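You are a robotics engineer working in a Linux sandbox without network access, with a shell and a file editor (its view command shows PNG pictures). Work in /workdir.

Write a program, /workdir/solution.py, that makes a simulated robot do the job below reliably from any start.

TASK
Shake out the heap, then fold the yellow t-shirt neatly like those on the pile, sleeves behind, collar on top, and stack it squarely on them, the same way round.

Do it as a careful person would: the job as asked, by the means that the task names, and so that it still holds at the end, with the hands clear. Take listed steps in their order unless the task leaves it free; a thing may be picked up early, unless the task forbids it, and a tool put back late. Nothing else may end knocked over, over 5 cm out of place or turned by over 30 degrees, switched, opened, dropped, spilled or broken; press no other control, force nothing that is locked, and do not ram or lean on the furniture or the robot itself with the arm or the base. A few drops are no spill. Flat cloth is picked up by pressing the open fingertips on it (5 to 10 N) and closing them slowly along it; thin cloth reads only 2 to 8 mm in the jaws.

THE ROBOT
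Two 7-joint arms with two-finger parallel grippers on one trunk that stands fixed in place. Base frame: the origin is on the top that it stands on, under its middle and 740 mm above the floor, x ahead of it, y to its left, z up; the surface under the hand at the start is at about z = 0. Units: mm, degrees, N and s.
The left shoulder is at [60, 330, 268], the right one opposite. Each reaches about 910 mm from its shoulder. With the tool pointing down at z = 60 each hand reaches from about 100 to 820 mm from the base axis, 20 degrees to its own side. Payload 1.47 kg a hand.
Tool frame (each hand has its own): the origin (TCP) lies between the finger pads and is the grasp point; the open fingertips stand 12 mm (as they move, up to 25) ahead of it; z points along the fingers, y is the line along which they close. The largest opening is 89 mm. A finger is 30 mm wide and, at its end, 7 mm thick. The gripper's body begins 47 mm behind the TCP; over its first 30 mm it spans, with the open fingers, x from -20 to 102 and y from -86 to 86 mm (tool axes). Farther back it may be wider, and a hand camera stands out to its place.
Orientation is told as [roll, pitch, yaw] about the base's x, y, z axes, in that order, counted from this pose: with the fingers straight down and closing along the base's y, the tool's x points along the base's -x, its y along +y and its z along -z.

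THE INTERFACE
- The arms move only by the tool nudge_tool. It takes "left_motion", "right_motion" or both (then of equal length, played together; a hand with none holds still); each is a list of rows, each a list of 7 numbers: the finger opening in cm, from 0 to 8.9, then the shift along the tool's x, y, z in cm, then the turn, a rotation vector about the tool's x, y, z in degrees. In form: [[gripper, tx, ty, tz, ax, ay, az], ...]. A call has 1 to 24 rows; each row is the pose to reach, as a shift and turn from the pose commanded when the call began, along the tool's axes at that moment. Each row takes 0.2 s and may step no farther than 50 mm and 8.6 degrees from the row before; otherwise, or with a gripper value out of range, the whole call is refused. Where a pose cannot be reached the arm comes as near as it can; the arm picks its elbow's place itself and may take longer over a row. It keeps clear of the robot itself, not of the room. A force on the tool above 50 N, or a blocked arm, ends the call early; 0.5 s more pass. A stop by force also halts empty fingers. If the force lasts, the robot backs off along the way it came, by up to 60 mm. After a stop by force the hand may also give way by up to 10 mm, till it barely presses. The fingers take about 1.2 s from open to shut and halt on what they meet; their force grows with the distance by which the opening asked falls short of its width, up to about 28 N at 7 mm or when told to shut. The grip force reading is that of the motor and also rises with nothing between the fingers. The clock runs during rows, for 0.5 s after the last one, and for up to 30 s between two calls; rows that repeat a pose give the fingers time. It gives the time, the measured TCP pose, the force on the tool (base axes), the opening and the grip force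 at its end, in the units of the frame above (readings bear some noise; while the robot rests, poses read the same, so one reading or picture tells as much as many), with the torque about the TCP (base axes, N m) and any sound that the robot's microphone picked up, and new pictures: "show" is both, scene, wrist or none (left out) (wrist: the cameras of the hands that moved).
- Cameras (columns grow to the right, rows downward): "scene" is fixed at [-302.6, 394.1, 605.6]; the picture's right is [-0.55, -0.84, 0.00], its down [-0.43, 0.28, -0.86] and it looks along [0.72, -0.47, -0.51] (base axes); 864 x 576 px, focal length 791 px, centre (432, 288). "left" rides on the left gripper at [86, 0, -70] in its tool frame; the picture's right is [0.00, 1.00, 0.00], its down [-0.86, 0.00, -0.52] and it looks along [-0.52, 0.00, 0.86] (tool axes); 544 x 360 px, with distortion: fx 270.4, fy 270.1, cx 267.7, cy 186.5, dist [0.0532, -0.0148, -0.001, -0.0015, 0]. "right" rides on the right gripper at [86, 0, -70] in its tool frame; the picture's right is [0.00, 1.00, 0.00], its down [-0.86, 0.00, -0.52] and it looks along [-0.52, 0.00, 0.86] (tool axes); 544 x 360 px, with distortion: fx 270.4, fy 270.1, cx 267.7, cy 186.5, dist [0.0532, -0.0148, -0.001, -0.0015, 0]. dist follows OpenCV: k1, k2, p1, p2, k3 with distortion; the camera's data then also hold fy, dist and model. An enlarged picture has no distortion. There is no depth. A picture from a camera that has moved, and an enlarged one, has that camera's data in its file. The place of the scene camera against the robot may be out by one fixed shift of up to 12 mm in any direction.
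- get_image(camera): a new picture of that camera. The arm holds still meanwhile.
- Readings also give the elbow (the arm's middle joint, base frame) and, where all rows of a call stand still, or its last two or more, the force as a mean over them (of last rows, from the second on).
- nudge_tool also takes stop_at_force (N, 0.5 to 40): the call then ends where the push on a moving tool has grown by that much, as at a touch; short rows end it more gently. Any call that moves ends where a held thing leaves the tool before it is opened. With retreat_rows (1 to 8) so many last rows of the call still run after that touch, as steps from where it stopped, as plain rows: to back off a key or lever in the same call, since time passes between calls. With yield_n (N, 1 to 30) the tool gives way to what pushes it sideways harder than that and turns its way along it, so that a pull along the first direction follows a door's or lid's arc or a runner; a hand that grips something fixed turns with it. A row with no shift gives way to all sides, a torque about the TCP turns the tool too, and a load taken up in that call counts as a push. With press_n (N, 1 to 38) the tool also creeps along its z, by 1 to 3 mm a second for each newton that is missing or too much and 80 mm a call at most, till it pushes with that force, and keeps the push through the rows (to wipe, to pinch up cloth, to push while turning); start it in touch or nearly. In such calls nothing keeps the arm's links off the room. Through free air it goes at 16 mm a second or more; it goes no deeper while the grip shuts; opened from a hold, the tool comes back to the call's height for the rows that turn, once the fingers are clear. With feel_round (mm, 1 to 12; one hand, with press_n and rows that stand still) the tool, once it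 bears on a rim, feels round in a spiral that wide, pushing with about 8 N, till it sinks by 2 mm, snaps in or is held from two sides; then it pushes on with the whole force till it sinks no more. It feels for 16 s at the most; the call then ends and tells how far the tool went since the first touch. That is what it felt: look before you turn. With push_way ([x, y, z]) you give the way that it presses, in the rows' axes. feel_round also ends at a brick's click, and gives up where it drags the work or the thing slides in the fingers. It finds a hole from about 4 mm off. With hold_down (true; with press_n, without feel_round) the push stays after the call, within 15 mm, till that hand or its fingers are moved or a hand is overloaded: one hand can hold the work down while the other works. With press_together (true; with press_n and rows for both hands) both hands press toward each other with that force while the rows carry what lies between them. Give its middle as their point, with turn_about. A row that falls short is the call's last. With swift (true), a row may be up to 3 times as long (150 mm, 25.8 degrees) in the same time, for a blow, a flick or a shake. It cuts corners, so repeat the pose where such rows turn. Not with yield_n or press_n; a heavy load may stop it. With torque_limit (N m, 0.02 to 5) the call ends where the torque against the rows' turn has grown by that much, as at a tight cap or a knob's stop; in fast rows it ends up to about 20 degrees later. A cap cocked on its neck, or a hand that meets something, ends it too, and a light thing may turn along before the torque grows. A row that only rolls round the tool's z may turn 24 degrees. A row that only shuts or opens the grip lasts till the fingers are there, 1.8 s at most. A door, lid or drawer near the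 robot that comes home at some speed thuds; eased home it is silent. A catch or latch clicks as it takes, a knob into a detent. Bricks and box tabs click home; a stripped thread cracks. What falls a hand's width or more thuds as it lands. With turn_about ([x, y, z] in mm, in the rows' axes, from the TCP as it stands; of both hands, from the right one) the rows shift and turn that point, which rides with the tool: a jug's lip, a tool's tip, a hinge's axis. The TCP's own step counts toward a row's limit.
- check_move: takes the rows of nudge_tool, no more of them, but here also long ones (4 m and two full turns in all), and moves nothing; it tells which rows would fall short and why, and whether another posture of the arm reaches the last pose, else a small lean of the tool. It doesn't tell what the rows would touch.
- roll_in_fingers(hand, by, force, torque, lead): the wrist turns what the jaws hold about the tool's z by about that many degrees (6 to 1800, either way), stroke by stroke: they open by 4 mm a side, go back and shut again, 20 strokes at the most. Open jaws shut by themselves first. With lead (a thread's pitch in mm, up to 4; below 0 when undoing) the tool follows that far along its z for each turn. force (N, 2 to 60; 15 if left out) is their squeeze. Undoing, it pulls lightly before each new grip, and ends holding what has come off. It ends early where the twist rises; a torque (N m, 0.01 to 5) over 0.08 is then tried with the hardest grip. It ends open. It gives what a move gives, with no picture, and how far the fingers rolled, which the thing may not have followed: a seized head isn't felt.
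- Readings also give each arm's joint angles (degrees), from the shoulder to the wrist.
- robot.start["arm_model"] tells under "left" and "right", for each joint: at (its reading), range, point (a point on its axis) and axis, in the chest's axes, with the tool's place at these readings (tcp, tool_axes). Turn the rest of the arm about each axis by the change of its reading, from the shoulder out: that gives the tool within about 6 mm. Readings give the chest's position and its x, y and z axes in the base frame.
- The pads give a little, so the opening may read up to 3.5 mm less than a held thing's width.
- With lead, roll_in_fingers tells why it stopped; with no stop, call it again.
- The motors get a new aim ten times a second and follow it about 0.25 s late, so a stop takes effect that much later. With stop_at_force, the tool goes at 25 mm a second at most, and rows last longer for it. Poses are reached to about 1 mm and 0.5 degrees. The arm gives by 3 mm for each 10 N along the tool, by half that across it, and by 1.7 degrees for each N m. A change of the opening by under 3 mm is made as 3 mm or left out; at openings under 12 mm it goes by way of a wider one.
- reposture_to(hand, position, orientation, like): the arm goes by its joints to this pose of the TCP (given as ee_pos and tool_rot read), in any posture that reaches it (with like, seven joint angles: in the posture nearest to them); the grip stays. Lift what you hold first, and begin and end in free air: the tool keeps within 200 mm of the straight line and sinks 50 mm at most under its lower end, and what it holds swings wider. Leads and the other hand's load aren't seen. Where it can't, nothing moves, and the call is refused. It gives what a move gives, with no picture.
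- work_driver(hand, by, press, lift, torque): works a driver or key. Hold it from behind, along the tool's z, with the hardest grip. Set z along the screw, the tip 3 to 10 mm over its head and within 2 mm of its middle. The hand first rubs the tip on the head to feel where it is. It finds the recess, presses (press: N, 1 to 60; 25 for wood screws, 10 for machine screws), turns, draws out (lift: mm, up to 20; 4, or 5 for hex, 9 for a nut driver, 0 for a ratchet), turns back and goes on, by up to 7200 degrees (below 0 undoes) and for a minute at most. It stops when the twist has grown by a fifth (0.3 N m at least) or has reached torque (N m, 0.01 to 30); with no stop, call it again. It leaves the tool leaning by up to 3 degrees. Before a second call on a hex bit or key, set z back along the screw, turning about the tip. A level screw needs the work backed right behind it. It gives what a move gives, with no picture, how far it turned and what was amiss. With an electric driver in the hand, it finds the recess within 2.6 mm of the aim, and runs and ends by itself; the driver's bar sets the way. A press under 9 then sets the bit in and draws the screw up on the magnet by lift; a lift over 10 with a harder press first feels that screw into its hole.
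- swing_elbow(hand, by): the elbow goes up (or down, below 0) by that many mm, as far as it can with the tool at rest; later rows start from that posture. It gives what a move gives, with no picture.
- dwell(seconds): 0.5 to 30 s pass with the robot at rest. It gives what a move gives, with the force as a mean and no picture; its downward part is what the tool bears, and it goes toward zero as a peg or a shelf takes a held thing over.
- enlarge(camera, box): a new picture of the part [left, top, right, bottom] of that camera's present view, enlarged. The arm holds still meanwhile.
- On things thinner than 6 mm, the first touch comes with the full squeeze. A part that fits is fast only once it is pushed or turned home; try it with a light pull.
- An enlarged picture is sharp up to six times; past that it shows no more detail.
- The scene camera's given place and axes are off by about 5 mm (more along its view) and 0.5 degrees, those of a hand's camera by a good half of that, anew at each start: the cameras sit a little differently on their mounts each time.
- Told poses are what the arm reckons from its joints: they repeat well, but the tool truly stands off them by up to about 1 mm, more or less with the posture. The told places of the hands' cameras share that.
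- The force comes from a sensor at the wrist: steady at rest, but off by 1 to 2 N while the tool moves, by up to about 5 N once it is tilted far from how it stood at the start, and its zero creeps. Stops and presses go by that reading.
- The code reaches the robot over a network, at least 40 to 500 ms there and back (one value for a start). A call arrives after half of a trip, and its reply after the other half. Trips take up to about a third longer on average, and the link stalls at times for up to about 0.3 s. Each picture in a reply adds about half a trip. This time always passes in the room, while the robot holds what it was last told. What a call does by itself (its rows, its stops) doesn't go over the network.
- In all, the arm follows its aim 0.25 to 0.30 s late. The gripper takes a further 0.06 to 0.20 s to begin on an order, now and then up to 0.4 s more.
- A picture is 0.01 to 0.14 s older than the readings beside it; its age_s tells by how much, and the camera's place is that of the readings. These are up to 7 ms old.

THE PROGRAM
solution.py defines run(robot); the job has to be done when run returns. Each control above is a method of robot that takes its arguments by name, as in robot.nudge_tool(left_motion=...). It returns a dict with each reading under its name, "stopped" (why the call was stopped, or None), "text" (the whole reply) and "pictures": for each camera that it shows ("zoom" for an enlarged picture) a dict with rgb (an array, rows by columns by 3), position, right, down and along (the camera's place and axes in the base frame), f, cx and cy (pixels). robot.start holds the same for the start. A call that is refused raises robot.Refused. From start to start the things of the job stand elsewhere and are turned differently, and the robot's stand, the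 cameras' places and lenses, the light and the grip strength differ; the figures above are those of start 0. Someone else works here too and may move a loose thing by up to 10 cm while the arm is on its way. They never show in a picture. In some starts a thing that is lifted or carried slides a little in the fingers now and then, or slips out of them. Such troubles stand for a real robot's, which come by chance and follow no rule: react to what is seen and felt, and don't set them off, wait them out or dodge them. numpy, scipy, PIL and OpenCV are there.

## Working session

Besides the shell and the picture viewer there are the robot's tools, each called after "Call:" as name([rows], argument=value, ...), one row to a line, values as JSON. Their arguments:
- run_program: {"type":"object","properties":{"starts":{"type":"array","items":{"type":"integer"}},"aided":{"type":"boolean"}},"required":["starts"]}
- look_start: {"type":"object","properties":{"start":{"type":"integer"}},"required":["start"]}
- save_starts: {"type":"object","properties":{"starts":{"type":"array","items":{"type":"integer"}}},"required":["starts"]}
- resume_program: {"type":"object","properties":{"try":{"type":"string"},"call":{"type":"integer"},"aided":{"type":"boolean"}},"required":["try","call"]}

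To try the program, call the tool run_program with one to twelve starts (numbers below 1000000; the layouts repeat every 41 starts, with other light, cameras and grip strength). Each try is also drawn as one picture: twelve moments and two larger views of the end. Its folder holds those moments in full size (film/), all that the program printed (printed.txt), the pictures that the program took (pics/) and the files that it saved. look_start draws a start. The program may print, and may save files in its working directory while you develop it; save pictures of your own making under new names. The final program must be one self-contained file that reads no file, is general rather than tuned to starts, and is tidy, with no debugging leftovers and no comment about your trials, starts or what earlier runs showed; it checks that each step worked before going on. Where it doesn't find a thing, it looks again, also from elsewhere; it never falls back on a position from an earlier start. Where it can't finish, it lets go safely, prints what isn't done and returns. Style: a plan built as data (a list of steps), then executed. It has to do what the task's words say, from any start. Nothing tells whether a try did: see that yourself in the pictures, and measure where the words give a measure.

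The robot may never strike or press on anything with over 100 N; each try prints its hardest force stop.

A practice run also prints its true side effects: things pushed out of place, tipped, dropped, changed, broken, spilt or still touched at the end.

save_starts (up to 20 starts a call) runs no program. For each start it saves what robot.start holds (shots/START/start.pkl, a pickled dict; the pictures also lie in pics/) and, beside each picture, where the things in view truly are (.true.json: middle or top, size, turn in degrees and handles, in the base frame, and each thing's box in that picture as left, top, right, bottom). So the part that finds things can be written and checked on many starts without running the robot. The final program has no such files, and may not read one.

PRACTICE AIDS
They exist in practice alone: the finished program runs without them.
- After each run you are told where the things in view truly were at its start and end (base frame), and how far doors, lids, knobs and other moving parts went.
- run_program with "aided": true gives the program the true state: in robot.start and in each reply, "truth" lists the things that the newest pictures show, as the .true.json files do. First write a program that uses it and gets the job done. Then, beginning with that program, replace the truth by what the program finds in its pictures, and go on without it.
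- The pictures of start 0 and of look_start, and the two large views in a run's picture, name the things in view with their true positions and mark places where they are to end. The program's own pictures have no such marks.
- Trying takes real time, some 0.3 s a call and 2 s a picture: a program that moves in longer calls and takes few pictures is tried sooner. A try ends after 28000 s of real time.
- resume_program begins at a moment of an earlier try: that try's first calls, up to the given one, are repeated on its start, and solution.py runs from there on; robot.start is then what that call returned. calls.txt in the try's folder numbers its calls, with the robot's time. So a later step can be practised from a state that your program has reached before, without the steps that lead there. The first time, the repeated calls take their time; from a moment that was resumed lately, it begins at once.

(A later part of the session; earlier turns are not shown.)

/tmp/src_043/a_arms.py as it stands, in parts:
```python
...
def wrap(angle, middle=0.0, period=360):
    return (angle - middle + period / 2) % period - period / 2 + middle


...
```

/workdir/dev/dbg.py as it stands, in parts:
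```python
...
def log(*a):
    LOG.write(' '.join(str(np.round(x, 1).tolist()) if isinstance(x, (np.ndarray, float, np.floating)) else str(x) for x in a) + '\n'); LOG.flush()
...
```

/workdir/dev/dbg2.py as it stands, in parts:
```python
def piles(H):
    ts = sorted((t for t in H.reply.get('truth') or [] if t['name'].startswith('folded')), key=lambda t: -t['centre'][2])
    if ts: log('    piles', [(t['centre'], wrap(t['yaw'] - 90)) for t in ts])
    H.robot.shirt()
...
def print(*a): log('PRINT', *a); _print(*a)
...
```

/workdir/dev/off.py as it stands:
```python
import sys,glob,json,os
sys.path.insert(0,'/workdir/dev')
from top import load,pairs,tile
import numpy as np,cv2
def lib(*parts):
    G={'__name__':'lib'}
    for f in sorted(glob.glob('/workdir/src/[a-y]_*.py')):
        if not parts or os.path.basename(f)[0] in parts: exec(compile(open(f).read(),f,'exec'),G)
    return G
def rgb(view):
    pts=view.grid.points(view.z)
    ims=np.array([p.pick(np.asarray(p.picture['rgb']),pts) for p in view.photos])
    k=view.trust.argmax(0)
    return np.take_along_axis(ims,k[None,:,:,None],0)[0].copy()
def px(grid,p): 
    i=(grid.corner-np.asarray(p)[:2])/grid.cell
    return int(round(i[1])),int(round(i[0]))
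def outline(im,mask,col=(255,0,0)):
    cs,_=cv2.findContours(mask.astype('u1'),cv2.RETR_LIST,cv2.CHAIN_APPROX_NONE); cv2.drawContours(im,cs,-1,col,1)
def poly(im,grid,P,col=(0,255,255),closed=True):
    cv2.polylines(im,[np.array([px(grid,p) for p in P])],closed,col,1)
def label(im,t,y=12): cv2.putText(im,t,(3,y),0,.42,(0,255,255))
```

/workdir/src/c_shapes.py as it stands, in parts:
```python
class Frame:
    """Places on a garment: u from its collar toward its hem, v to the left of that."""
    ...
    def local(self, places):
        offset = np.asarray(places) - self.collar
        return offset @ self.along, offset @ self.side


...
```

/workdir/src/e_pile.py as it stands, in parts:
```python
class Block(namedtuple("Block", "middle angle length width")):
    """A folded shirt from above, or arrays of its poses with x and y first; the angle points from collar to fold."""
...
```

```bash
cd /workdir; cat src/b_vision.py src/c_shapes.py src/e_pile.py
```

```text
def project(picture, points):
    """Picture columns and rows of base-frame points; -1 behind the camera."""
    rays = points - np.asarray(picture["position"])
    depth = rays @ np.asarray(picture["along"])
    ahead = depth > 1
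    depth = np.where(ahead, depth, 1)
    x, y = rays @ np.asarray(picture["right"]) / depth, rays @ np.asarray(picture["down"]) / depth
    if picture.get("dist") is not None:
        k1, k2, p1, p2, k3 = picture["dist"]
        r = np.minimum(x * x + y * y, 2.5)
        gain = 1 + k1 * r + k2 * r**2 + k3 * r**3
        x, y = x * gain + 2 * p1 * x * y + p2 * (r + 2 * x * x), y * gain + p1 * (r + 2 * y * y) + 2 * p2 * x * y
    columns = picture["f"] * x + picture["cx"]
    rows = picture.get("fy", picture["f"]) * y + picture["cy"]
    return np.where(ahead, columns, -1).astype(np.float32), np.where(ahead, rows, -1).astype(np.float32)


class Grid:
    """A level window seen from above: rows run against x, columns against y."""

    def __init__(self, x_range, y_range, cell):
        self.corner, self.cell = np.array([x_range[1], y_range[1]], float), cell
        self.x, self.y = np.meshgrid(np.arange(x_range[1], x_range[0], -cell),
                                     np.arange(y_range[1], y_range[0], -cell), indexing="ij")

    def points(self, z):
        return np.dstack([self.x, self.y, np.full(self.x.shape, z)])

    def places(self, mask):
        return np.column_stack([self.x[mask], self.y[mask]])

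    def sample(self, layer, places):
        index = (self.corner - np.asarray(places, float)) / self.cell
        return ndimage.map_coordinates(layer, np.moveaxis(np.atleast_2d(index), -1, 0), output=float, order=1,
                                       mode="nearest")

    def fill(self, outline):
        mask = np.zeros(self.x.shape, np.uint8)
        index = (self.corner - outline)[:, ::-1] / self.cell
        return cv2.fillPoly(mask, [np.round(index * 8).astype(np.int32)], 1, shift=3) > 0


class Photo:
    """A hand camera's picture, with how yellow each pixel is against the wooden top."""

    YELLOW_OVER_WOOD = 0.43
    FINGER_ROW = 205

    def __init__(self, picture):
        self.picture = picture
        rgb = cv2.GaussianBlur(np.asarray(picture["rgb"], np.float32), (0, 0), 0.8) + 2
        self.light = np.log(rgb[..., 0] + rgb[..., 1])
        self.green = np.log(rgb[..., 1] / rgb[..., 0])
        tint = self.green + np.log(rgb[..., 1] / rgb[..., 2])
        rows, columns = np.indices(tint.shape)
        height, width = tint.shape
        inside = (np.minimum(rows, height - 1 - rows) > 1) & (np.minimum(columns, width - 1 - columns) > 1)
        self.trust = (inside * np.exp(-np.hypot(columns - width / 2, rows - height / 2) / 50)).astype(np.float32)
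        bench = Grid((110, 330), picture["position"][1] + np.array([-330, 330]), 8).points(0)
        clear = self.pick(self.trust * (rows < self.FINGER_ROW), bench) > 0
        tints, greens, lights = (self.pick(layer, bench)[clear] for layer in (tint, self.green, self.light))
        wood = np.abs(tints - np.percentile(tints, 15)) < 0.15
        self.yellow = (tint - np.median(tints[wood])) / self.YELLOW_OVER_WOOD
        self.green -= np.median(greens[wood])
        dark = (self.light < np.median(lights[wood]) - 0.8) & (self.yellow < 0.5)
        fingers = ndimage.binary_opening((rows > self.FINGER_ROW) & (dark | (self.yellow < -0.4)), iterations=2)
        fingers = ndimage.binary_propagation(fingers & (rows > height - 8), mask=fingers)
        self.trust[ndimage.distance_transform_edt(~fingers) < 9] = 0

    def pick(self, layer, points):
        return cv2.remap(layer, *project(self.picture, points), cv2.INTER_LINEAR)


class TopView:
    """Photos laid together on a level plane."""

    def __init__(self, photos, grid, z=3):
        self.photos, self.grid, self.z = photos, grid, z
        points = grid.points(z)
        self.trust = np.array([photo.pick(photo.trust, points) for photo in photos])
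        self.seen = self.trust.max(0) > 0
        self.yellow = self.blend([photo.pick(photo.yellow, points) for photo in photos])
        self.green = self.blend([photo.pick(photo.green, points) for photo in photos])
        self.lights = [photo.pick(photo.light, points) for photo in photos]
        self.cloth = ndimage.binary_opening(self.seen & (self.yellow > 0.55), iterations=2)

    def blend(self, layers):
        return (np.array(layers) * self.trust).sum(0) / np.maximum(self.trust.sum(0), 1e-12)

    def patches(self, least_area=6000):
        """The separate pieces of cloth in view, the largest first."""
        labels, count = ndimage.label(self.cloth)
        areas = ndimage.sum(self.cloth, labels, range(1, count + 1)) * self.grid.cell**2
        return [ndimage.binary_fill_holes(labels == k + 1) for k in np.argsort(-areas) if areas[k] > least_area]

    def creases(self, width=1.5):
        """Dark lines of about that width, such as seams and edges, as a share of the brightness."""
        fine, wide = width / self.grid.cell, 4 * width / self.grid.cell
        return self.blend([cv2.GaussianBlur(light, (0, 0), wide) - cv2.GaussianBlur(light, (0, 0), fine)
                           for light in self.lights])


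class Frame:
    """Places on a garment: u from its collar toward its hem, v to the left of that."""

    def __init__(self, collar, angle):
        self.collar, self.angle = np.asarray(collar, float), angle
        self.along = heading(angle)
        self.side = across(self.along)

    def place(self, u, v=0.0):
        return self.collar + np.multiply.outer(u, self.along) + np.multiply.outer(v, self.side)

    def local(self, places):
        offset = np.asarray(places) - self.collar
        return offset @ self.along, offset @ self.side


class Patch:
    """One piece of cloth in a top view."""

    def __init__(self, view, mask):
        self.view, self.grid, self.mask = view, view.grid, mask
        self.places = self.grid.places(mask)
        self.rim = self.grid.places(mask & ~ndimage.binary_erosion(mask))
        self.middle = self.places.mean(0)
        self.area = len(self.places) * self.grid.cell**2
        inner, outer = ndimage.distance_transform_edt(mask), ndimage.distance_transform_edt(~mask)
        self.depth_map = np.where(mask, inner - 0.5, 0.5 - outer) * self.grid.cell

    def depth(self, places):
        """How far inside the cloth these places are; below zero outside."""
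        return self.grid.sample(self.depth_map, places)

    def tip(self, direction, near=None):
        """The part of the rim, or of the rim near a place, that lies farthest in that direction."""
        reach = self.rim @ unit(direction)
        if near is not None:
            reach = reach - 3 * np.maximum(np.linalg.norm(self.rim - near, axis=1) - 60, 0)
        cap = self.rim[reach > reach.max() - 3]
        return cap[np.linalg.norm(cap - cap.mean(0), axis=1).argmin()]

    def far_ends(self):
        """The two tips that lie farthest apart."""
        ways = [heading(angle) for angle in range(0, 180, 2)]
        way = max(ways, key=lambda way: np.ptp(self.rim @ way))
        return self.tip(way), self.tip(-way)

    def inward(self, tip, by):
        """A place on the cloth that far in from a tip."""
        near = self.places[np.linalg.norm(self.places - tip, axis=1) < 2 * by]
        return tip - by * unit(tip - near.mean(0))

    def edge(self, start, way):
        """Where a line from a place on the cloth last leaves it."""
        line = start + np.outer(np.arange(0, 320.0), way)
        on_cloth = np.flatnonzero(self.depth(line) > 0)
        return line[on_cloth[-1]] if len(on_cloth) else line[0]


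SHIRT_LENGTH, SHIRT_HALF_WIDTH, COLLAR_HALF_WIDTH = 427, 161, 58
SHOULDER_POINT, ARMPIT = (36, 143), 185
PACKET_LENGTH, PACKET_HALF_WIDTH = 222, 89


def shirt_edges(folded_sides=()):
    """Points along the neck, shoulders, sides and hem of the shirt, as (u, v), with these sides folded in."""
    neck = [((3, 0), (-2, 35), 2), ((SHIRT_LENGTH, 60), (SHIRT_LENGTH, 10), 3)]
    open_side = [((0, COLLAR_HALF_WIDTH), SHOULDER_POINT, 7), ((SHIRT_LENGTH, 126), (SHIRT_LENGTH, 80), 3),
                 ((ARMPIT + 45, SHIRT_HALF_WIDTH), (SHIRT_LENGTH - 30, SHIRT_HALF_WIDTH), 10)]
    folded_side = [((0, COLLAR_HALF_WIDTH), (8, 75), 2), ((45, PACKET_HALF_WIDTH), (SHIRT_LENGTH - 30, PACKET_HALF_WIDTH), 14)]
    return np.vstack([np.linspace(*line) * [1, side] for side in (1, -1)
                      for line in neck + (folded_side if side in folded_sides else open_side)])


def fit_outline(patch, folded_sides, angles):
    """The frame in which the shirt's edges best follow the patch's rim, and by how much they miss it."""
    edges = shirt_edges(folded_sides)

    def misses(values):
        return patch.depth(Frame(values[:2], values[2]).place(*edges.T))

    def guess(angle):
        return [*(patch.middle - Frame((0, 0), angle).place(210, -35 * sum(folded_sides))), angle]

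    fits = [optimize.least_squares(misses, guess(angle), loss="soft_l1", f_scale=4, diff_step=1e-3,
                                   x_scale=[1, 1, 0.3], max_nfev=30) for angle in angles]
    best = min(fits, key=lambda fit: fit.cost)
    return Frame(best.x[:2], best.x[2]), np.abs(best.fun)


def centred_on_collar(patch, frame):
    """The frame, swung about the hem toward the line about which the neck's outline is symmetric."""
    neck = np.array([frame.local(patch.edge(frame.place(100, v), -frame.along))[0] for v in range(-90, 91)])
    spans = np.arange(0, 71, 5)
    middle = min(range(-18, 19), key=lambda v: np.std(neck[90 + v + spans] - neck[90 + v - spans]))
    collar = frame.place(0, 0.8 * middle)
    return Frame(collar, angle_of(frame.place(SHIRT_LENGTH) - collar))


def front_neckline(patch, frame, depths, stray):
    """The darkest line that curves like the low neckline of the front: its darkness and its lowest point's u and v."""
    lines, v = patch.view.creases(), np.linspace(-40, 40, 33)
    return max((np.median(patch.grid.sample(lines, frame.place(u - 0.014 * v**2, v + shift))), u, shift)
               for u in range(*depths, 2) for shift in range(-stray, stray + 1, 2))


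def hem_corners(patch, toward):
    """The two corners of the end of the cloth that lies in that direction, by the hand on their side."""
    return {hand: patch.tip(toward + [0, 0.8 * SIDE[hand]]) for hand in HANDS}


class Block(namedtuple("Block", "middle angle length width")):
    """A folded shirt from above, or arrays of its poses with x and y first; the angle points from collar to fold."""

    @property
    def along(self):
        return heading(self.angle)

    def place(self, u, v=0.0):
        return Frame(self.middle, self.angle).place(u, v)

    def stop(self, index):
        return self._replace(middle=self.middle[:, index], angle=self.angle[index])

    def behind(self, face, gap=0):
        """Where the fingers stand that push it in this direction, counted from its own."""
        return self.middle - heading(self.angle + face) * ((self.width if face % 180 else self.length) / 2 + 15 + gap)

    def outline(self, margin):
        return self.place((self.length / 2 + margin) * np.array([1, 1, -1, -1]), (self.width / 2 + margin) * np.array([1, -1, -1, 1]))

    def gap_to(self, place):
        (x, y), (cos, sin) = (place[0] - self.middle[0], place[1] - self.middle[1]), self.along
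        return np.hypot(np.maximum(np.abs(x * cos + y * sin) - self.length / 2, 0),
                        np.maximum(np.abs(y * cos - x * sin) - self.width / 2, 0))

    def off(self, other, slack):
        """How far it is from the other block, in units of the slack in x, in y and in angle."""
        errors = np.stack([*(self.middle.T - other.middle).T, wrap(self.angle - other.angle)], axis=-1)
        return np.linalg.norm(errors / slack, axis=-1)

    def moved_like(self, before, after):
        """This block, shifted and turned as the one is against the other."""
        shift = Frame(before.middle, before.angle).local(after.middle)
        return self._replace(middle=self.place(*shift), angle=self.angle + wrap(after.angle - before.angle))


Stack = namedtuple("Stack", "block pile flaw")


def block_around(patch, angle_near=None):
    """The rectangle that a folded shirt fills, squared to its straight edges."""
    (x, y), sizes, angle = cv2.minAreaRect(patch.rim.astype(np.float32))
    angle = angle + 90 * (sizes[1] > sizes[0]) if angle_near is None else wrap(angle, angle_near, 90)
    middle = np.array([x, y])
    for _ in range(2):
        frame = Frame(middle, angle)
        stations = np.linspace(-65, 65, 14)
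        sides = [[side * frame.local(patch.edge(frame.place(u), side * frame.side))[1] for u in stations] for side in (1, -1)]
        left, right = (np.polyfit(stations, side, 1) for side in sides)
        u = frame.local(patch.rim)[0]
        middle = frame.place((u.max() + u.min()) / 2, (left[1] - right[1]) / 2)
        angle += np.degrees(left[0] - right[0]) / 2
    return Block(middle, angle, np.ptp(u), left[1] + right[1])


def collar_lines(patch, block):
    """How strong the lines are in the middle of the collar's end, and of the other end."""
    u, v = Frame(block.middle, block.angle).local(patch.places)
    lines = patch.view.creases()[patch.mask]
    inner = (patch.depth(patch.places) > 12) & (np.abs(v) < 55)
    return [lines[inner & (end * u > block.length / 2 - 75)].std() for end in (-1, 1)]


def stack_flaw(patch, pile):
    """The worst of the top shirt's overhang, its collar's offset and its wrinkles, as a share of what is allowed."""
    frame = Frame(pile.middle, pile.angle)
    darkness, u, v = front_neckline(patch, frame, (-82, -10), 50)
    body = (patch.depth(patch.places) > 20) & (frame.local(patch.places)[0] > u + 18)
    wrinkles = np.percentile(np.abs(patch.view.creases(3)[patch.mask][body]), 98) if body.any() else 1
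    return max(pile.gap_to(patch.rim.T).max() / 23, abs(u + 52) / 22, abs(v) / 21, 2 - darkness / 0.03, wrinkles / 0.085)


def table_end(patch):
    """How far ahead the wooden top reaches beside the bench, on the side of this pile."""
    view = patch.view
    top = (view.seen & (view.green < 0.07)) | (patch.depth_map > -12)
    across_lane = np.sign(patch.middle[1]) * np.linspace(440, 530, 10)
    return next((x for x in range(int(patch.middle[0]), 480, 5)
                 if view.grid.sample(top, [(x, y) for y in across_lane]).mean() < 0.6), 480)


FOOT_CLEARANCE, UPRIGHT_REACH, WRIST_SHIFT = 100, 226, 4.6
BENCH_HALF_WIDTH, STAGE = 375, (355, 250)
PIVOT_LEAD, MOST_SLIP, MOST_CURVE = 35, 7, 0.3
MOST_SIDE_LEAN, BACK_LEAN, RUN_UP = 9, 4, 25
NEAR_ENOUGH = 1.5

Trip = namedtuple("Trip", "goal slack lane bare")


def pushed(block, face, length, slip, first_curve, last_curve):
    """The block's poses under steady two-finger pushes, one push for each of the values.

    A point a little ahead of its middle can be steered like a car, with a little slip to the side.
    """
    share = np.linspace(0, 1, 11)[:, None]
    angles = block.angle + length * share * (first_curve + (last_curve - first_curve) * share / 2)
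    steps = heading((angles[1:] + angles[:-1]) / 2 + face + slip) * length / 10
    leads = PIVOT_LEAD * heading(angles + face)
    gone = np.pad(np.cumsum(steps, 1), ((0, 0), (1, 0), (0, 0)))
    return block._replace(middle=block.middle.reshape(2, 1, -1) + leads[:, :1] + gone - leads, angle=angles)


def cramping(block, face, foot, bare, gap):
    """How much too near its foot the pushing arm's wrist is, and how much a lean to the left would help that."""
    out = block.behind(face, gap + (not bare) * BACK_LEAN * WRIST_SHIFT) - foot
    reach = np.linalg.norm(out, axis=0)
    return UPRIGHT_REACH - reach, (across(heading(block.angle + face)) * out).sum(0) / reach


def first_pushes(hand, block, trip):
    """The face and the poses of the first push of each good way to the goal in one or two pushes, the best first.

    Beside the bench the pile's middle stays behind the lane's x; a bare pile is not pushed from the bench's middle.
    """
    goal, slack, lane, bare = trip
    foot = SHOULDER[hand][:, None, None]
    clearance = min(FOOT_CLEARANCE, block.gap_to(SHOULDER[hand]), goal.gap_to(SHOULDER[hand]))

    def miss(end):
        off = end.off(goal, slack)
        return 20 * off + 50 * np.maximum(off - 0.5, 0)

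    def paths(values, faces):
        start = block
        for face, part in zip(faces, values.reshape(len(faces), 4, -1)):
            path = pushed(start, face, *part)
            start = path.stop(-1)
            yield face, path, part

    def cost(values, faces):
        total = 0
        for face, path, (length, slip, *curves) in paths(values, faces):
            (x, y), (cramp, sideways) = path.middle, cramping(path, face, foot, bare, RUN_UP * np.eye(11, 1))
            faults = [2 * (clearance - path.gap_to(foot)), 0.15 * (cramp + 10),
                      2 * (cramp - WRIST_SHIFT * MOST_SIDE_LEAN * np.abs(sideways)),
                      10 * (path.behind(face, 165)[0] - WORKPLACE_X[1]), x - max(block.middle[0], goal.middle[0] + 22, STAGE[0] + 30),
                      np.minimum(x - lane, np.abs(y) - BENCH_HALF_WIDTH), STAGE[1] - 15 - np.abs(y),
                      bare * (190 - np.abs(path.behind(face)[1]))]
            effort = 8 + length * (0.02 + 0.0005 * slip**2 + 0.4 * np.square(curves).sum(0))
            total += np.maximum(faults, 0).sum((0, 1)) + effort
        return total + miss(path.stop(-1))

    limits = [(15, 500), (-MOST_SLIP, MOST_SLIP), (-MOST_CURVE, MOST_CURVE), (-MOST_CURVE, MOST_CURVE)]
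    turns = [()] if block.off(goal, slack) < NEAR_ENOUGH else [(), (90,), (-90,)]
    fits = []
    for faces in (face + np.array([0, *turn]) for face in (0, 90, 180, 270) for turn in turns):
        fit = optimize.differential_evolution(cost, limits * len(faces), args=(faces,), popsize=20, maxiter=120, tol=0.02,
                                              seed=0, polish=False, vectorized=True, updating="deferred")
        face, path, _ = next(paths(fit.x, faces))
        fits.append((fit.fun, face, [block._replace(middle=middle, angle=angle)
                                     for middle, angle in zip(path.middle[..., 0].T, path.angle[:, 0])]))
    fits.sort(key=lambda fit: fit[0])
    return [(face, path) for total, face, path in fits if total < min(fits[0][0] + 50, miss(block))]


def drawn_up(hand, pose):
    """A pose above this one, with the wrist leant away from the arm's foot when it is near to it, but not backward."""
    out = pose.xy - SHOULDER[hand]
    return pose.raised(140).but(lean=np.maximum(unit(out), [0, -1]) * np.clip((360 - np.linalg.norm(out)) / 5, 0, 28))


class Mover(Hands):
    """Looks at the pile and slides it over the table with one hand."""

    def swing_over(self, hand, ways):
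        """Swings the hand to the start of the roomiest of these ways, and returns that way; None if all are too tight."""
        rated = []
        for way in ways:
            joints = self.upright(hand, way[0])
            room = self.room({hand: way}, postures={hand: (way[0], joints)})
            rated.append((min(room, self.swing_room(hand, joints), AMPLE_ROOM), way, joints))
            if rated[-1][0] == AMPLE_ROOM:
                break
        room, way, joints = max(rated, key=lambda option: option[0], default=(0, None, None))
        if room <= 0:
            return None
        self.swing(hand, way[0], joints)
        return way

    def stand_aside(self, hand):
        aside = Pose.at((400, 300 * SIDE[hand]), 400, 25 * SIDE[hand], (10, 0), OPEN)
        if np.linalg.norm(self.pose[hand].place - aside.place) > 20:
            self.go_to({hand: aside})

    def view_from_above(self, hand, place, z):
        """A top view of what lies at that place and height, without the bench's middle."""
        self.stand_aside(OTHER[hand])
        bearing = angle_of(place - SHOULDER[hand])
        yaws = [bearing + SIDE[hand] * turn for turn in (25, 55, 85, 335, 305)]
        if not self.swing_over(hand, [[Pose.at(place + 44 * heading(yaw), 400, yaw, 28 * heading(yaw), OPEN)] for yaw in yaws]):
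            raise Setback("no free way to look at the pile")
        self.move({hand: [self.pose[hand].but(grip=OPEN)]}, show="wrist")
        grid = Grid(place[0] + np.array([-330, 330]), np.sort(SIDE[hand] * np.array([120, abs(place[1]) + 330])), 1.5)
        return TopView([Photo(self.reply["pictures"][hand])], grid, z)

    def stroke(self, hand, face, path, bare):
        """The ways of a hand that pushes a block through these poses; its camera may pass over a bare pile."""
        def side_lean(stop, gap=0):
            cramp, sideways = cramping(stop, face, SHOULDER[hand], bare, gap)
            return np.sign(sideways) * np.clip(cramp / WRIST_SHIFT / max(abs(sideways), 0.3), 0, MOST_SIDE_LEAN)

        opening = np.interp(max(abs(side_lean(stop)) for stop in path), [3, MOST_SIDE_LEAN], [OPEN, 60])

        def behind(stop, gap=0):
            ahead = heading(stop.angle + face)
            lean = side_lean(stop, gap) * across(ahead) - (not bare) * BACK_LEAN * ahead
            return self.touching(stop.behind(face, gap), 2, stop.angle + face, lean, opening)

        first, last = behind(path[0], RUN_UP), behind(path[-1], 20)
        way = [drawn_up(hand, first), first, *map(behind, path), last, drawn_up(hand, last)]
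        return wound(hand, way, 180 if bare else 360)

    def push(self, hand, block, trip):
        """Slides the block toward the goal with the open fingertips; returns where it should be, None if no push helps."""
        for face, path in first_pushes(hand, block, trip):
            way = self.swing_over(hand, self.stroke(hand, face, path, trip.bare))
            if way and self.reachable({hand: way[1:]}):
                self.move({hand: way[1:2]})
                self.move({hand: way[2:]}, step=28)
                return path[-1]
        return None
```

```bash
cd /workdir; cat dev/stacks.py dev/aid1.py dev/v3.py dev/dbg.py dev/dbg2.py; ls runs | tail -30; tail -30 runs/045_start55/log.txt | cut -c1-600
```

```text
# stacks.py runs... : neckline fit and crease measure on the picture taken right after stacking
import sys,re; sys.path.insert(0,'/workdir/dev')
from off import *
G=lib(); G.pop('__name__'); globals().update(G)
def arc(patch, frame):
    lines, v = patch.view.creases(), np.linspace(-40, 40, 33)
    return max((np.median(patch.grid.sample(lines, frame.place(u - 0.014 * v**2, v + shift))), u, shift)
               for u in range(-100, 30, 2) for shift in range(-50, 51, 2))
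out=[]
for r in sys.argv[1:]:
    P=[p for p in pairs(r) if len(p)==1]; k=0; prev=None; piles=None
    for l in open(r+'/log.txt'):
        if l.startswith('#') and "'show': 'wrist'" in l and not('| l ' in l and '| r ' in l): k+=1
        if l.startswith('    piles'): piles=eval(l[10:].replace('np.float64',''))
        if l.startswith('PILE'): m=re.match(r'PILE (\[.*\]) (\S+)',l); pile=Block(np.array(eval(m[1])),float(m[2]),217,176); kp=k-1
        if l.startswith('    truth'): t=re.match(r'    truth (.*) box (.*) neck (.*) open (\S+) top (\S+)',l)
        if l.startswith('STACK') and float(t[5])>60:
            def patch_of(k,z):
                v=TopView([Photo(load(P[k][0]))],Grid(pile.middle[0]+np.array([-170,170]),pile.middle[1]+np.array([-150,150]),1.5),z)
                return Patch(v,v.patches(15000)[0])
            fr=Frame(pile.middle,pile.angle); p=patch_of(k-1,62); a=arc(p,fr); b=arc(patch_of(kp,42),fr)
            n=Frame(piles[0][0][:2],piles[0][1]).local(np.array(eval(t[3]))[:2])
            light=p.view.blend(p.view.lights); band=cv2.GaussianBlur(light,(0,0),9)-cv2.GaussianBlur(light,(0,0),2)
            u,v=fr.local(p.places); inner=(p.depth(p.places)>20)&(u>a[1]+18)
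            rough=np.percentile(np.abs(band[p.mask][inner]),98)
            print(r[5:].ljust(13),'arc %.3f %4d %4d'%a,' pile %.3f %4d %4d'%b,' true neck %5.0f %4.0f'%n,' rough %.3f'%rough,'top',t[5],'over',l.split()[-1])
            im=rgb(p.view); im=np.clip(im*(150/np.percentile(im,90)),0,255).astype('u1'); w=np.linspace(-40,40,9); poly(im,p.grid,fr.place(a[1]-.014*w**2,w+a[2]),closed=False); poly(im,p.grid,pile.outline(6),(255,0,0))
            label(im,r[5:]+' %.3f'%rough); out.append((rough,im[:226,:200]))
tile([im for _,im in sorted(out,key=lambda x:x[0])],9,'/workdir/pics/a.jpg')

_neck = front_neckline
def front_neckline(*a):
    r = _neck(*a); log('NECK', r[0] * 1000, *r[1:]); return r
_front = Job.shows_front
def shows_front(j):
    r = _front(j); R = j.hands.robot
    log('FACE', ('up' if r else 'down') if not R.truth else 'down' if R.face_down() else 'up', j.frame.collar, j.frame.angle, 'seen', r)
    return r
Job.shows_front = shows_front
MOST_SETBACKS = 3
COLLAR_OVER = START not in (84, 48, 65, 53)
log('VARIANT', COLLAR_OVER)
_carry, _move = Folder.carry, Arms.move
def carry(s, *a):
    s.watch = True
    try: _carry(s, *a)
    finally: s.watch = False
def move(s, ways, *a, **k):
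    if getattr(s, 'watch', 0) and not s.pose['left'].grip: k['show'] = 'both'
    _move(s, ways, *a, **k)
    if k.get('show') == 'both': log('    WATCH'); s.robot.shirt()
Folder.carry, Arms.move = carry, move


import os, time, json
START = int(os.getcwd().split('start')[-1].split('_')[0]) if 'start' in os.getcwd() else 0
LOG = open('log.txt', 'a'); T0 = time.time()
def log(*a):
    LOG.write(' '.join(str(np.round(x, 1).tolist()) if isinstance(x, (np.ndarray, float, np.floating)) else str(x) for x in a) + '\n'); LOG.flush()
class Spy:
    def __init__(s, r):
        import pickle
        if 'arm_model' not in r.start: r.start['arm_model'] = pickle.load(open(f'/workdir/shots/{START}/start.pkl', 'rb'))['arm_model']
        s.r = r; s.start = r.start; s.Refused = r.Refused; s.n = 0; s.truth = {t['name']: t for t in r.start.get('truth') or []}
    def __getattr__(s, name):
        def call(**k):
            s.n += 1
            try: d = getattr(s.r, name)(**k)
            except s.r.Refused as e:
                log(f'#{s.n} {name} REFUSED', e); raise
            for t in d.get('truth') or []: s.truth[t['name']] = t
            if name == 'check_move' and 'every' in d['text']: pass
            elif name == 'check_move': log(f'#{s.n} check', d['text'][:260].replace('\n', ';'))
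            elif 'left_ee_pos' in d:
                hs = [h for h in HANDS if h + '_motion' in k or k.get('hand') == h]
                log(f"#{s.n} [{time.time()-T0:.0f}s t={d['time']}] {name[:5]}", {a: (np.round(b).astype(int).tolist() if a == 'like' else b) for a, b in k.items() if 'motion' not in a and b != 'none' and a not in ('position', 'orientation', 'hand')} or '', 'STOP ' + d['stopped'] if d['stopped'] else '',
                    *[f"| {h[0]} {np.round(d[h+'_ee_pos']).astype(int).tolist()} {np.round(d[h+'_tool_rot']).astype(int).tolist()} F{d[h+'_force']} w{d[h+'_width']} e{d[h+'_elbow'][0]:.0f} j{','.join(str(round(x)) for x in d[h+'_joint angles'])}" for h in hs])
                hp = [l for l in d['text'].split('\n') if 'hardest' in l]
                if hp and hp != getattr(s, 'hp', None): s.hp = hp; log('    HARDEST', hp)
                if 'short' in d['text']: log('    SHORT', d['text'].split('time:')[0][:300])
                if 'sound' in d['text'] or 'heard' in d['text']: log('    SOUND', [l for l in d['text'].split('\n') if 'sound' in l or 'heard' in l])
            return d
        return call
    def shirt(s):
        t = s.truth.get('yellow t-shirt')
        if t: log('    truth', t['own_corners'], 'box', t['corners'], 'neck', t['neck'], 'open', t['lies_open'], 'top', t['top_z'])
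        return t
    def face_down(s):
        c = np.array(s.truth['yellow t-shirt']['own_corners'])[:, :2]
        return (c[:, 0] * np.roll(c[:, 1], -1) - c[:, 1] * np.roll(c[:, 0], -1)).sum() < 0
_room = Arms.room
def room(s, *ways, **k):
    r = _room(s, *ways, **k)
    if k and r < 18: log('    room', round(r), why(s, *ways, **k))
    s.tried = getattr(s, 'tried', []) + [(r, ways)]; s.rooms = getattr(s, 'rooms', []) + [round(r)]; return r
Arms.room = room
_roomiest = Hands.roomiest
def roomiest(s, *a):
    s.rooms = []; s.tried = []; t = time.process_time(); r = _roomiest(s, *a)
    if len(s.rooms) > 1 or r is None or s.rooms[0] < 25: log('    rooms', s.rooms, f'{time.process_time()-t:.1f}s')
    if s.rooms and max(s.rooms) < 12: log('    why', why(s, *max(s.tried, key=lambda p: p[0])[1]))
    return r
Hands.roomiest = roomiest
def why(H, *stages, postures={}):
    poses = dict(H.pose); Q = {h: H.joints(h) for h in HANDS}; out = []
    for h, p in postures.items(): poses[h], Q[h] = p
    for sn, ways in enumerate(stages):
        tracks = H.divide(ways, 45, 14, poses); n = len(next(iter(tracks.values()))); B = {}
        for h in HANDS:
            q = Q[h]; bs = []; worst = (999,); T = tracks.get(h, [poses[h]] * n); qs = []
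            if sn and h in ways: q = H.arm[h].elbow_raised(q)
            for i, p in enumerate(T):
                q, b, sl = H.arm[h].follow(q, [p]); bs.append(b[0]); qs.append(np.round(q).astype(int).tolist())
                if sl < worst[0]: worst = (round(sl), i, qs[-1], np.round(p).astype(int).tolist())
            B[h] = np.array(bs); Q[h] = q; poses[h] = T[-1]
            if worst[0] < 3: out.append((sn, h, 'joint', worst))
            r = Arm.RADII; fx = fixed_balls(); k = len(Arm.HAND_BALLS)
            for name, g in (('fixed', np.linalg.norm(B[h][:, :k, None] - fx[:, :3], axis=3) - r[:k, None] - fx[:, 3]), ('rear', B[h][..., 0] - r - WORKPLACE_X[0]), ('front', WORKPLACE_X[1] - B[h][..., 0] - r), ('table', B[h][:, :1, 2] - r[0])):
                if g.min() < 15:
                    i = np.unravel_index(g.argmin(), g.shape); out.append((sn, h, name, round(g.min()), [int(x) for x in i], np.round(T[i[0]]).astype(int).tolist(), qs[i[0]]))
        g = np.linalg.norm(B['left'][:, :, None] - B['right'][:, None], axis=3) - r[:, None] - r
        if g.min() < 15:
            i = np.unravel_index(g.argmin(), g.shape); out.append((sn, 'arms', round(g.min()), [int(x) for x in i], [np.round(t[i[0]]).astype(int).tolist() for t in tracks.values()]))
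    return out

def ticket(name):
    for k in range(1000):
        try: os.mkdir(f'/tmp/ticket_{name}_{k}'); return k
        except FileExistsError: pass

_swing_room = Hands.swing_room
def swing_room(s, h, q):
    r = _swing_room(s, h, q)
    if r < 18: log('    swing room', round(r), np.round(s.joints(h)).tolist(), np.round(q).tolist())
    return r
Hands.swing_room = swing_room

def piles(H):
    ts = sorted((t for t in H.reply.get('truth') or [] if t['name'].startswith('folded')), key=lambda t: -t['centre'][2])
    if ts: log('    piles', [(t['centre'], wrap(t['yaw'] - 90)) for t in ts])
    H.robot.shirt()
def traced(cls, name, after=None):
    f = getattr(cls, name) if cls else globals()[name]
    def g(*a, **k):
        r = f(*a, **k); after(r, *a, **k); return r
    setattr(cls, name, g) if cls else globals().__setitem__(name, g)
traced(Job, 'look', lambda r, j, *a: (j.hands.robot.shirt(), log('LOOK', j.shirt.middle, round(j.shirt.area))))
traced(Job, 'look_at_pile', lambda b, j, *a: (piles(j.hands), log('PILE', j.pile.middle, wrap(j.pile.angle))))
traced(Job, 'find_pile', lambda b, j, *a: (piles(j.hands), j.pile and log('PILE', j.pile.middle, wrap(j.pile.angle), 'lane', j.lane)))
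traced(Job, 'look_at_stack', lambda b, j, *a: (piles(j.hands), j.stack and log('STACK', j.stack.block.middle, wrap(j.stack.block.angle), *j.stack.block[2:], 'over', 100 * j.stack[2])))
traced(Job, 'is_packet', lambda b, j: log('PACKET', b, j.packet.length, j.packet.width, 100 * j.shirt.area / j.packet.length / j.packet.width))
traced(None, 'steps_left', lambda r, j, f, s: log('LEFT', s, [x.name for x in r][:3], len(r)))
traced(None, 'fit_outline', lambda r, p, *a: log('FIT', a[0] if a else '', r[0].collar, r[0].angle, 'miss', r[1].mean(), r[1].max()))
traced(None, 'block_around', lambda b, p, *a: log('BLOCK', *b))
traced(None, 'collar_lines', lambda c, *a: log('COLLAR', np.array(c, float) * 100))
traced(None, 'hem_corners', lambda c, *a: log('HEM', c['left'], c['right'], np.linalg.norm(c['left'] - c['right'])))
traced(Mover, 'stroke', lambda r, s, h, face, path, low: log('PUSH', face, path[0].middle, wrap(path[0].angle), '->', path[-1].middle, wrap(path[-1].angle), 'r', min(np.linalg.norm(p.behind(face) - SHOULDER[h]) for p in path)))
_attempt = attempt
def attempt(job, step):
    log('=====', step.name); ok = _attempt(job, step); log('CHECK', step.name, 'ok' if ok else 'FAILED'); return ok
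_print = print
def print(*a): log('PRINT', *a); _print(*a)
_run = run
def run(robot):
    try: _run(Spy(robot))
    except Exception:
        import traceback; log(traceback.format_exc()); raise
    log('END')
043_start88
043_start90
043_start91
043_start92
043_start93
043_start98
044_start125
044_start42
044_start47
044_start48
044_start53
044_start55
044_start56
044_start60
044_start61
044_start62
044_start65
044_start84
045_start42
045_start47
045_start49
045_start51
045_start55
045_start56
045_start60
045_start61
045_start62
045_start66
045_start67
045_start89
#180 [2050s t=390.2] nudge   | l [222, 98, 32] [0, 0, 117] F[-0.8, 0.7, 5.6] w43.9 e59 j50,-9,6,166,3,23,-10 | r [325, -102, 31] [0, 0, 117] F[0.1, 0.3, 0.2] w44.5 e109 j38,2,3,154,0,24,104
#181 [2098s t=395.9] nudge {'press_n': 8}  | l [223, 96, 34] [0, 0, 117] F[0.0, 0.4, 8.2] w8.3 e58 j50,-9,6,166,3,23,-10 | r [328, -100, 28] [0, 0, 117] F[1.4, 0.9, 8.6] w6.8 e112 j38,3,3,154,1,23,103
#182 [2120s t=398.5] nudge   | l [308, 126, 409] [0, 0, 90] F[0.2, -0.3, -0.4] w7.5 e10 j52,-28,-8,113,-4,95,-46 | r [310, -124, 408] [0, 0, 90] F[0.5, 0.8, -0.9] w6.5 e-17 j31,-27,6,113,2,95,126
#183 [2139s t=400.9] nudge {'stop_at_force': 2} STOP stopped in row 5 (left hand): the force on the tool changed by as much as was asked; the commanded pose now lies on the row's line, as far along as the tool got | l [309, 160, 409] [2, 0, 90] F[0.1, -1.8, -0.1] w7.5 e2 j51,-30,-11,114,-4,98,-50 | r [309, -158, 409] [2, 0, 90] F[0.5, 2.2, -0.5] w6.5 e-24 j32,-29,1,114,2,98,123
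#184 [2155s t=402.8] nudge {'swift': True}  | l [309, 154, 411] [3, 0, 90] F[0.0, -1.1, -0.5] w7.5 e3 j50,-29,-10,113,-4,98,-50 | r [310, -154, 410] [3, 0, 90] F[0.2, 1.7, -0.3] w6.5 e-23 j29,-28,3,113,3,98,122
#185 [2203s t=408.3] nudge   | l [452, 154, 36] [0, 0, 90] F[-2.2, -0.7, 7.2] w7.3 e158 j40,13,-15,137,7,30,-71 | r [451, -154, 34] [0, 0, 90] F[-0.2, 1.5, 1.4] w6.0 e170 j19,13,5,138,-2,29,116
#186 [2223s t=411.4] nudge   | l [453, 153, 39] [0, 0, 90] F[0.1, 0.0, 0.2] w45.2 e158 j40,13,-15,137,7,30,-71 | r [451, -154, 33] [0, 0, 90] F[0.4, 0.3, -0.1] w45.2 e170 j19,13,5,138,-2,29,116
#187 [2229s t=412.8] nudge   | l [450, 154, 118] [0, 0, 90] F[-0.2, -0.1, -0.2] w45.2 e113 j40,1,-16,135,1,44,-67 | r [450, -154, 118] [0, 0, 90] F[0.0, 0.5, -0.4] w45.2 e114 j18,1,6,135,0,43,114
#189 [2234s t=417.7] nudge {'show': 'wrist', 'swift': True}  | l [330, 110, 440] [0, 26, 0] F[-0.1, -0.4, 0.1] w88.4 e96 j46,-3,-16,84,14,120,-145 | r [331, -110, 440] [0, 26, 0] F[0.1, 0.6, -0.4] w88.4 e95 j31,-2,-2,84,14,121,-146
#190 [2234s t=419.1] repos {'like': [71, -3, -40, 84, 13, 120, -144]}  | l [330, 110, 440] [0, 26, 1] F[-0.2, -0.3, 0.1] w88.4 e98 j64,-3,-33,84,13,120,-144
#191 [2235s t=420.6] repos {'like': [71, -3, -40, 84, 13, 120, -144]}  | r [331, -110, 440] [0, 26, 0] F[0.3, 0.3, -0.2] w88.4 e98 j57,-3,-27,84,14,120,-145
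    truth [[311.0, -14.0, 11.0], [470.0, -165.0, 6.0], [415.0, 25.0, 15.0], [444.0, 126.0, 21.0]] box [[311.0, -14.0, 11.0], [453.0, -175.0, 16.0], [534.0, 127.0, 7.0], [451.0, 182.0, 21.0]] neck [526.0, 82.0, 8.0] open 0.3 top 52.0
LOOK [439.4, 16.3] 38448
HEM [432.5, 166.5] [348.5, -54.0] 236.0
PRINT shake out the heap: it has not come out right
CHECK shake out the heap FAILED
#193 [2237s t=421.8] nudge {'show': 'wrist', 'swift': True}  | l [330, 110, 440] [0, 26, 0] F[-0.1, -0.4, -0.1] w88.4 e98 j64,-3,-33,84,13,120,-145 | r [330, -110, 440] [0, 26, 0] F[0.2, 0.4, -0.4] w88.4 e97 j57,-3,-26,84,13,120,-145
    truth [[311.0, -14.0, 11.0], [470.0, -165.0, 6.0], [415.0, 25.0, 15.0], [444.0, 126.0, 21.0]] box [[311.0, -14.0, 11.0], [453.0, -175.0, 16.0], [534.0, 127.0, 7.0], [451.0, 182.0, 21.0]] neck [526.0, 82.0, 8.0] open 0.3 top 52.0
LOOK [437.9, 15.9] 38097
HEM [435.5, 168.0] [347.0, -54.0] 239.0
LEFT False ['shake out the heap', 'spread the shirt', 'turn it face down'] 9
PRINT Not done: shake out the heap
PRINT Not done: spread the shirt
PRINT Not done: turn it face down
PRINT Not done: fold one side in
PRINT Not done: fold the other side in
PRINT Not done: fold it in half
PRINT Not done: push the pile near
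PRINT Not done: stack the shirt
END
```

```bash
cd /workdir; cat > dev/lateral.py <<'EOF'
# lateral.py runs... : neck and corner positions in the packet before the carry and in the stack after it
import sys,re; sys.path.insert(0,'/workdir/dev')
from off import *
G=lib(); G.pop('__name__'); globals().update(G)
for r in sys.argv[1:]:
    step=None; before=None
    for l in open(r+'/log.txt'):
        if l.startswith('====='): step=l[6:].strip()
        if l.startswith('    piles'): piles=eval(l[10:].replace('np.float64',''))
        if l.startswith('    truth'): t=re.match(r'    truth (.*) box (.*) neck (.*) open (\S+) top (\S+)',l)
        if l.startswith('BLOCK'): m=re.match(r'BLOCK (\[.*\]) (\S+) (\S+) (\S+)',l); blk=Block(np.array(eval(m[1])),*map(float,m.groups()[1:]))
        if l.startswith('PACKET') and step=='stack the shirt' and before is None:
            f=Frame(blk.middle,blk.angle); before=(np.array(f.local(np.array(eval(t[3]))[:2])), np.array(f.local(np.array(eval(t[1]))[:,:2])).T, blk)
        if l.startswith('STACK') and before is not None:
            f=Frame(piles[0][0][:2],piles[0][1]); n=f.local(np.array(eval(t[3]))[:2]); c=np.array(f.local(np.array(eval(t[1]))[:,:2])).T
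            A=abs(wrap(piles[0][1]))>90; s=-1 if A else 1
            print(r[5:].ljust(13),'A' if A else 'B','turn %4.0f'%wrap(piles[0][1]-before[2].angle,0,180),'pile y %4.0f'%piles[0][0][1],'| neck y before %4.0f after %4.0f'%(before[0][1],s*n[1]),'| u %4.0f %4.0f'%(before[0][0],n[0]),
                  '| corners y', np.round(before[1][:,1]).astype(int), np.round(s*c[:,1]).astype(int), 'u', np.round(before[1][:,0]).astype(int), np.round(c[:,0]).astype(int))
            before=None
EOF
ls runs | cut -c1-3 | uniq -c | tail -12; python dev/lateral.py runs/04[0-5]_* 2>&1 | tail -70
```

```text
     12 034
     12 035
     12 036
     12 037
     12 038
     12 039
     12 040
     12 041
     12 042
     12 043
     12 044
     12 045
041_start0    A turn    5 pile y  249 | neck y before   -6 after   11 | u -100  -98 | corners y [ 37 -32 -34  25] [ 56 -33 -46  31] u [-108 -105   19   28] [-65 -61   1  31]
041_start11   B turn   -4 pile y -250 | neck y before   -1 after   12 | u  -38  -91 | corners y [-14  28  50   3] [-21  43  55   8] u [-79 -93 -18 -26] [-66 -63   0 -21]
041_start16   B turn   -4 pile y -252 | neck y before   -8 after    4 | u  -16  -99 | corners y [-42  34  35 -37] [-55  43  34 -35] u [-76 -80 -29 -30] [-56 -73  -5 -10]
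041_start18   B turn   -3 pile y -242 | neck y before    1 after    0 | u  -65  -88 | corners y [-22  27  21 -64] [-25  42  35 -45] u [-87 -91 -23 -35] [-71 -69 -12 -30]
041_start19   A turn    2 pile y  250 | neck y before    5 after    2 | u  -90  -88 | corners y [ 27 -36  26  21] [ 49 -47   8  21] u [-111 -102   19   42] [-78 -58  14  35]
041_start2    A turn    2 pile y  250 | neck y before  -14 after   -4 | u  -94  -72 | corners y [ 32 -40 -18  29] [ 47 -48 -18  24] u [-48 -31   6  22] [-59 -54  14  33]
041_start22   A turn    4 pile y  250 | neck y before   -5 after  -10 | u  -98  -89 | corners y [ 43 -38 -46  42] [ 51 -35 -44  37] u [-37 -25  30 -18] [-60 -62  35 -11]
041_start27   B turn    0 pile y -249 | neck y before   10 after    7 | u  -72  -92 | corners y [-35  38  45  40] [-37  61  45  30] u [-70 -84 -10 -36] [-68 -83   2 -32]
041_start5    A turn    3 pile y  248 | neck y before  -13 after  -22 | u  -95 -103 | corners y [ 37 -64 -41  33] [ 52 -41 -48  27] u [-27 -53  -2  10] [-74 -70  -5  -8]
041_start6    A turn    1 pile y  248 | neck y before   -1 after   12 | u  -98  -99 | corners y [ 34 -37 -31  22] [ 42 -43 -34  19] u [-111 -105   33   33] [-62 -65  18  35]
041_start8    B turn   -1 pile y -237 | neck y before    8 after   11 | u  -58  -81 | corners y [-32  26  59 -51] [-29  35  63 -38] u [-88 -78  -1 -10] [-80 -64  17   4]
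042_start41   A turn    7 pile y  249 | neck y before   -7 after   -5 | u -105 -107 | corners y [ 39 -52 -26  11] [ 51 -76 -40   3] u [ -7 -33   2 -12] [-40 -29 -10  -7]
042_start43   A turn    2 pile y  249 | neck y before    0 after   16 | u -107 -107 | corners y [ 31 -45 -31  32] [ 51 -46 -38  24] u [-18  -8  20   2] [-42 -39  -7   1]
042_start44   A turn    4 pile y  249 | neck y before   -1 after   18 | u -104 -105 | corners y [ 28 -56  -4  10] [ 40 -52  -5   5] u [-21 -14 -34  25] [-42 -35 -43  19]
042_start45   B turn   -2 pile y -243 | neck y before   16 after    2 | u   -8 -104 | corners y [-22  26  33 -31] [-35  41  44 -20] u [-73 -75 -23 -44] [-67 -48   2 -13]
042_start46   A turn    2 pile y  250 | neck y before   -7 after   -1 | u  -98  -93 | corners y [ 43 -40 -59  -4] [ 60 -45 -62  -3] u [-18 -12  -1  27] [-61 -44  12  23]
042_start48   A turn    3 pile y  248 | neck y before    3 after   16 | u -103  -94 | corners y [ 43 -31 -35  24] [ 53 -48 -38  27] u [-25 -22  -7  19] [-35 -34   4  27]
042_start50   B turn   -7 pile y -244 | neck y before    7 after    9 | u  -13 -111 | corners y [-29  31  23 -12] [-32  38  33  -8] u [-78 -64 -32 -45] [-59 -45 -12 -27]
042_start54   A turn    0 pile y  248 | neck y before   -4 after    0 | u -104 -107 | corners y [ 53 -42 -34  21] [ 55 -39 -43  21] u [-22   2  22  44] [-40 -43  16  39]
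042_start58   B turn   -6 pile y -243 | neck y before    3 after   -1 | u  -16 -105 | corners y [-33  25  17 -40] [-47  48  18 -36] u [-70 -72 -33 -37] [-46 -33 -10  -8]
042_start63   A turn    3 pile y  248 | neck y before    2 after   -1 | u -107 -118 | corners y [ 44 -37   8  18] [ 50 -63 -21  13] u [-30 -14  -1  21] [-45 -51 -18  -7]
042_start65   A turn    1 pile y  249 | neck y before   -0 after  -16 | u  -99  -69 | corners y [ 51 -52 -34  33] [ 48 -54 -39  30] u [ -4 -37   8  12] [-39 -18  38  31]
042_start70   B turn    2 pile y -249 | neck y before    4 after   -3 | u  -20 -119 | corners y [-54  42  47  -7] [-55  56  43 -29] u [-69 -67 -38 -63] [-65 -50 -34 -42]
043_start82   A turn    4 pile y  250 | neck y before    7 after    3 | u -100 -115 | corners y [ 42 -63 -31  -3] [ 53 -79 -48 -10] u [-25 -50  -7  -4] [-58 -49 -31 -18]
043_start83   A turn    8 pile y  251 | neck y before   -4 after   11 | u -108 -107 | corners y [ 42 -43 -18  44] [ 29 -47 -29  38] u [-48 -46 -24 -29] [-29 -55 -37  -8]
043_start84   A turn    2 pile y  250 | neck y before    9 after   43 | u -106 -102 | corners y [ 35 -48 -38  18] [ 57 -55 -33  15] u [ -9  -4 -15   0] [-44 -41 -35   9]
043_start85   A turn    0 pile y  249 | neck y before    4 after  -12 | u -106 -115 | corners y [ 36 -53 -50  46] [ 44 -49 -51  45] u [-11 -37  -6  -5] [-57 -43  -5 -29]
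043_start87   A turn    4 pile y  253 | neck y before   -3 after   10 | u -112 -122 | corners y [ 42 -53 -34  29] [ 52 -56 -23 -11] u [  1 -22  -5   2] [-24 -33 -38 -26]
043_start88   A turn    6 pile y  246 | neck y before  -10 after  -54 | u -106 -119 | corners y [ 20 -49 -20  62] [   9 -116  -71   11] u [-14 -16  21 -22] [-53 -60   2 -50]
043_start88   A turn    1 pile y  251 | neck y before   -3 after  -19 | u -109 -111 | corners y [ 32 -38 -21  60] [ 60 -42 -19  69] u [-19  -2   5  12] [-42 -47   2 -13]
043_start90   B turn   -4 pile y -245 | neck y before   28 after    6 | u  -26 -102 | corners y [-26  29   7 -63] [-28  28   7 -60] u [-73 -81 -42 -34] [-44 -51 -28   1]
043_start91   B turn   -5 pile y -241 | neck y before    5 after    4 | u  -19 -118 | corners y [-36  29  37 -33] [-47  57  41 -30] u [-72 -73 -61 -46] [-59 -59 -47 -28]
043_start92   B turn   -8 pile y -251 | neck y before    2 after    7 | u  -15 -106 | corners y [-22  26  16 -27] [-44  32  18  -2] u [-62 -57 -51 -38] [-45 -45 -25 -20]
043_start93   B turn   -7 pile y -250 | neck y before    8 after    1 | u  -13 -117 | corners y [-32  38  23   3] [-57  41  35  -9] u [-64 -73 -37 -56] [-48 -62 -25 -32]
043_start98   B turn   -9 pile y -247 | neck y before   13 after    8 | u  -15 -121 | corners y [-26  26  31  -2] [-28  32  40  10] u [-74 -61 -34 -28] [-116  -88  -57  -70]
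044_start125  A turn    4 pile y  248 | neck y before    2 after    8 | u  -40 -114 | corners y [-30  26  27 -25] [ 35 -35 -29  21] u [-60 -51 -46 -51] [-39 -31 -27 -25]
044_start48   A turn    9 pile y  247 | neck y before   -1 after   10 | u -106 -101 | corners y [ 50 -50 -30  58] [ 51 -56 -31  62] u [-35  -4   1  -5] [-45 -50  -9  -2]
044_start53   A turn   -1 pile y  247 | neck y before    2 after   -2 | u -105 -120 | corners y [ 40 -65 -28   6] [ 54 -71 -33   9] u [-30  22 -15  12] [-67 -44 -50  -5]
044_start65   A turn    3 pile y  249 | neck y before   -7 after  -19 | u -100  -99 | corners y [ 48 -65 -40  60] [ 55 -72 -49  50] u [ -8 -28  11  11] [-52 -48  11  11]
044_start84   A turn    5 pile y  250 | neck y before    4 after   21 | u -110 -119 | corners y [ 27 -42 -34  27] [ 65 -55 -41  39] u [-12 -21  -5  -8] [-49 -50 -29 -26]
045_start42   A turn    5 pile y  250 | neck y before    4 after   24 | u -103  -87 | corners y [ 34 -53 -25  46] [ 44 -47 -28  44] u [-10 -10  12  11] [-41 -32  18  33]
045_start47   A turn    2 pile y  250 | neck y before    3 after   13 | u -103 -119 | corners y [ 47 -35 -31  36] [ 32 -58 -40  31] u [ -5 -24  18   9] [-43 -50 -20   1]
045_start49   B turn   -4 pile y -245 | neck y before    3 after   -2 | u  -30 -103 | corners y [-40  32   7 -24] [-48  49  15 -18] u [-95 -85 -45 -41] [-73 -58 -14  -8]
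045_start51   B turn   -4 pile y -245 | neck y before   14 after   -4 | u  -14 -115 | corners y [-32  35  65  14] [-31  40  64   2] u [-65 -60 -22 -48] [-47 -37 -45 -34]
045_start55   A turn    5 pile y  250 | neck y before    2 after   24 | u -108 -117 | corners y [ 32 -45 -29  33] [ 47 -67 -25  34] u [ -6 -34   3  14] [-56 -36 -42   8]
045_start56   A turn    2 pile y  250 | neck y before   -3 after   20 | u -110 -114 | corners y [ 38 -46 -20  39] [ 66 -27 -32  49] u [-18 -19   1   8] [-46 -42 -30   6]
045_start60   A turn    3 pile y  251 | neck y before   -2 after  -17 | u -110 -118 | corners y [ 15 -31 -34  12] [ 35 -44 -45   8] u [-30 -34  15  22] [-54 -56  11   1]
045_start61   A turn    6 pile y  250 | neck y before   -4 after   -6 | u -106 -101 | corners y [ 31 -30  24   4] [ 49 -53  22  -5] u [-17 -18  -4  23] [-27 -41   5  32]
045_start62   A turn    7 pile y  247 | neck y before   -0 after   -2 | u -104 -105 | corners y [ 43 -53 -27  38] [ 37 -61 -34  38] u [-44 -25  13  25] [-62 -55   1   6]
045_start66   A turn    3 pile y  248 | neck y before   -4 after  -10 | u -108 -106 | corners y [ 54 -35 -34  37] [ 53 -41 -42  36] u [-16  -6  12  27] [-54 -54   5  28]
045_start89   A turn    4 pile y  249 | neck y before    0 after    1 | u -113 -122 | corners y [ 39 -47 -31  50] [ 51 -56 -24  37] u [-14  -6  -2   4] [-50 -41 -41 -19]
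```

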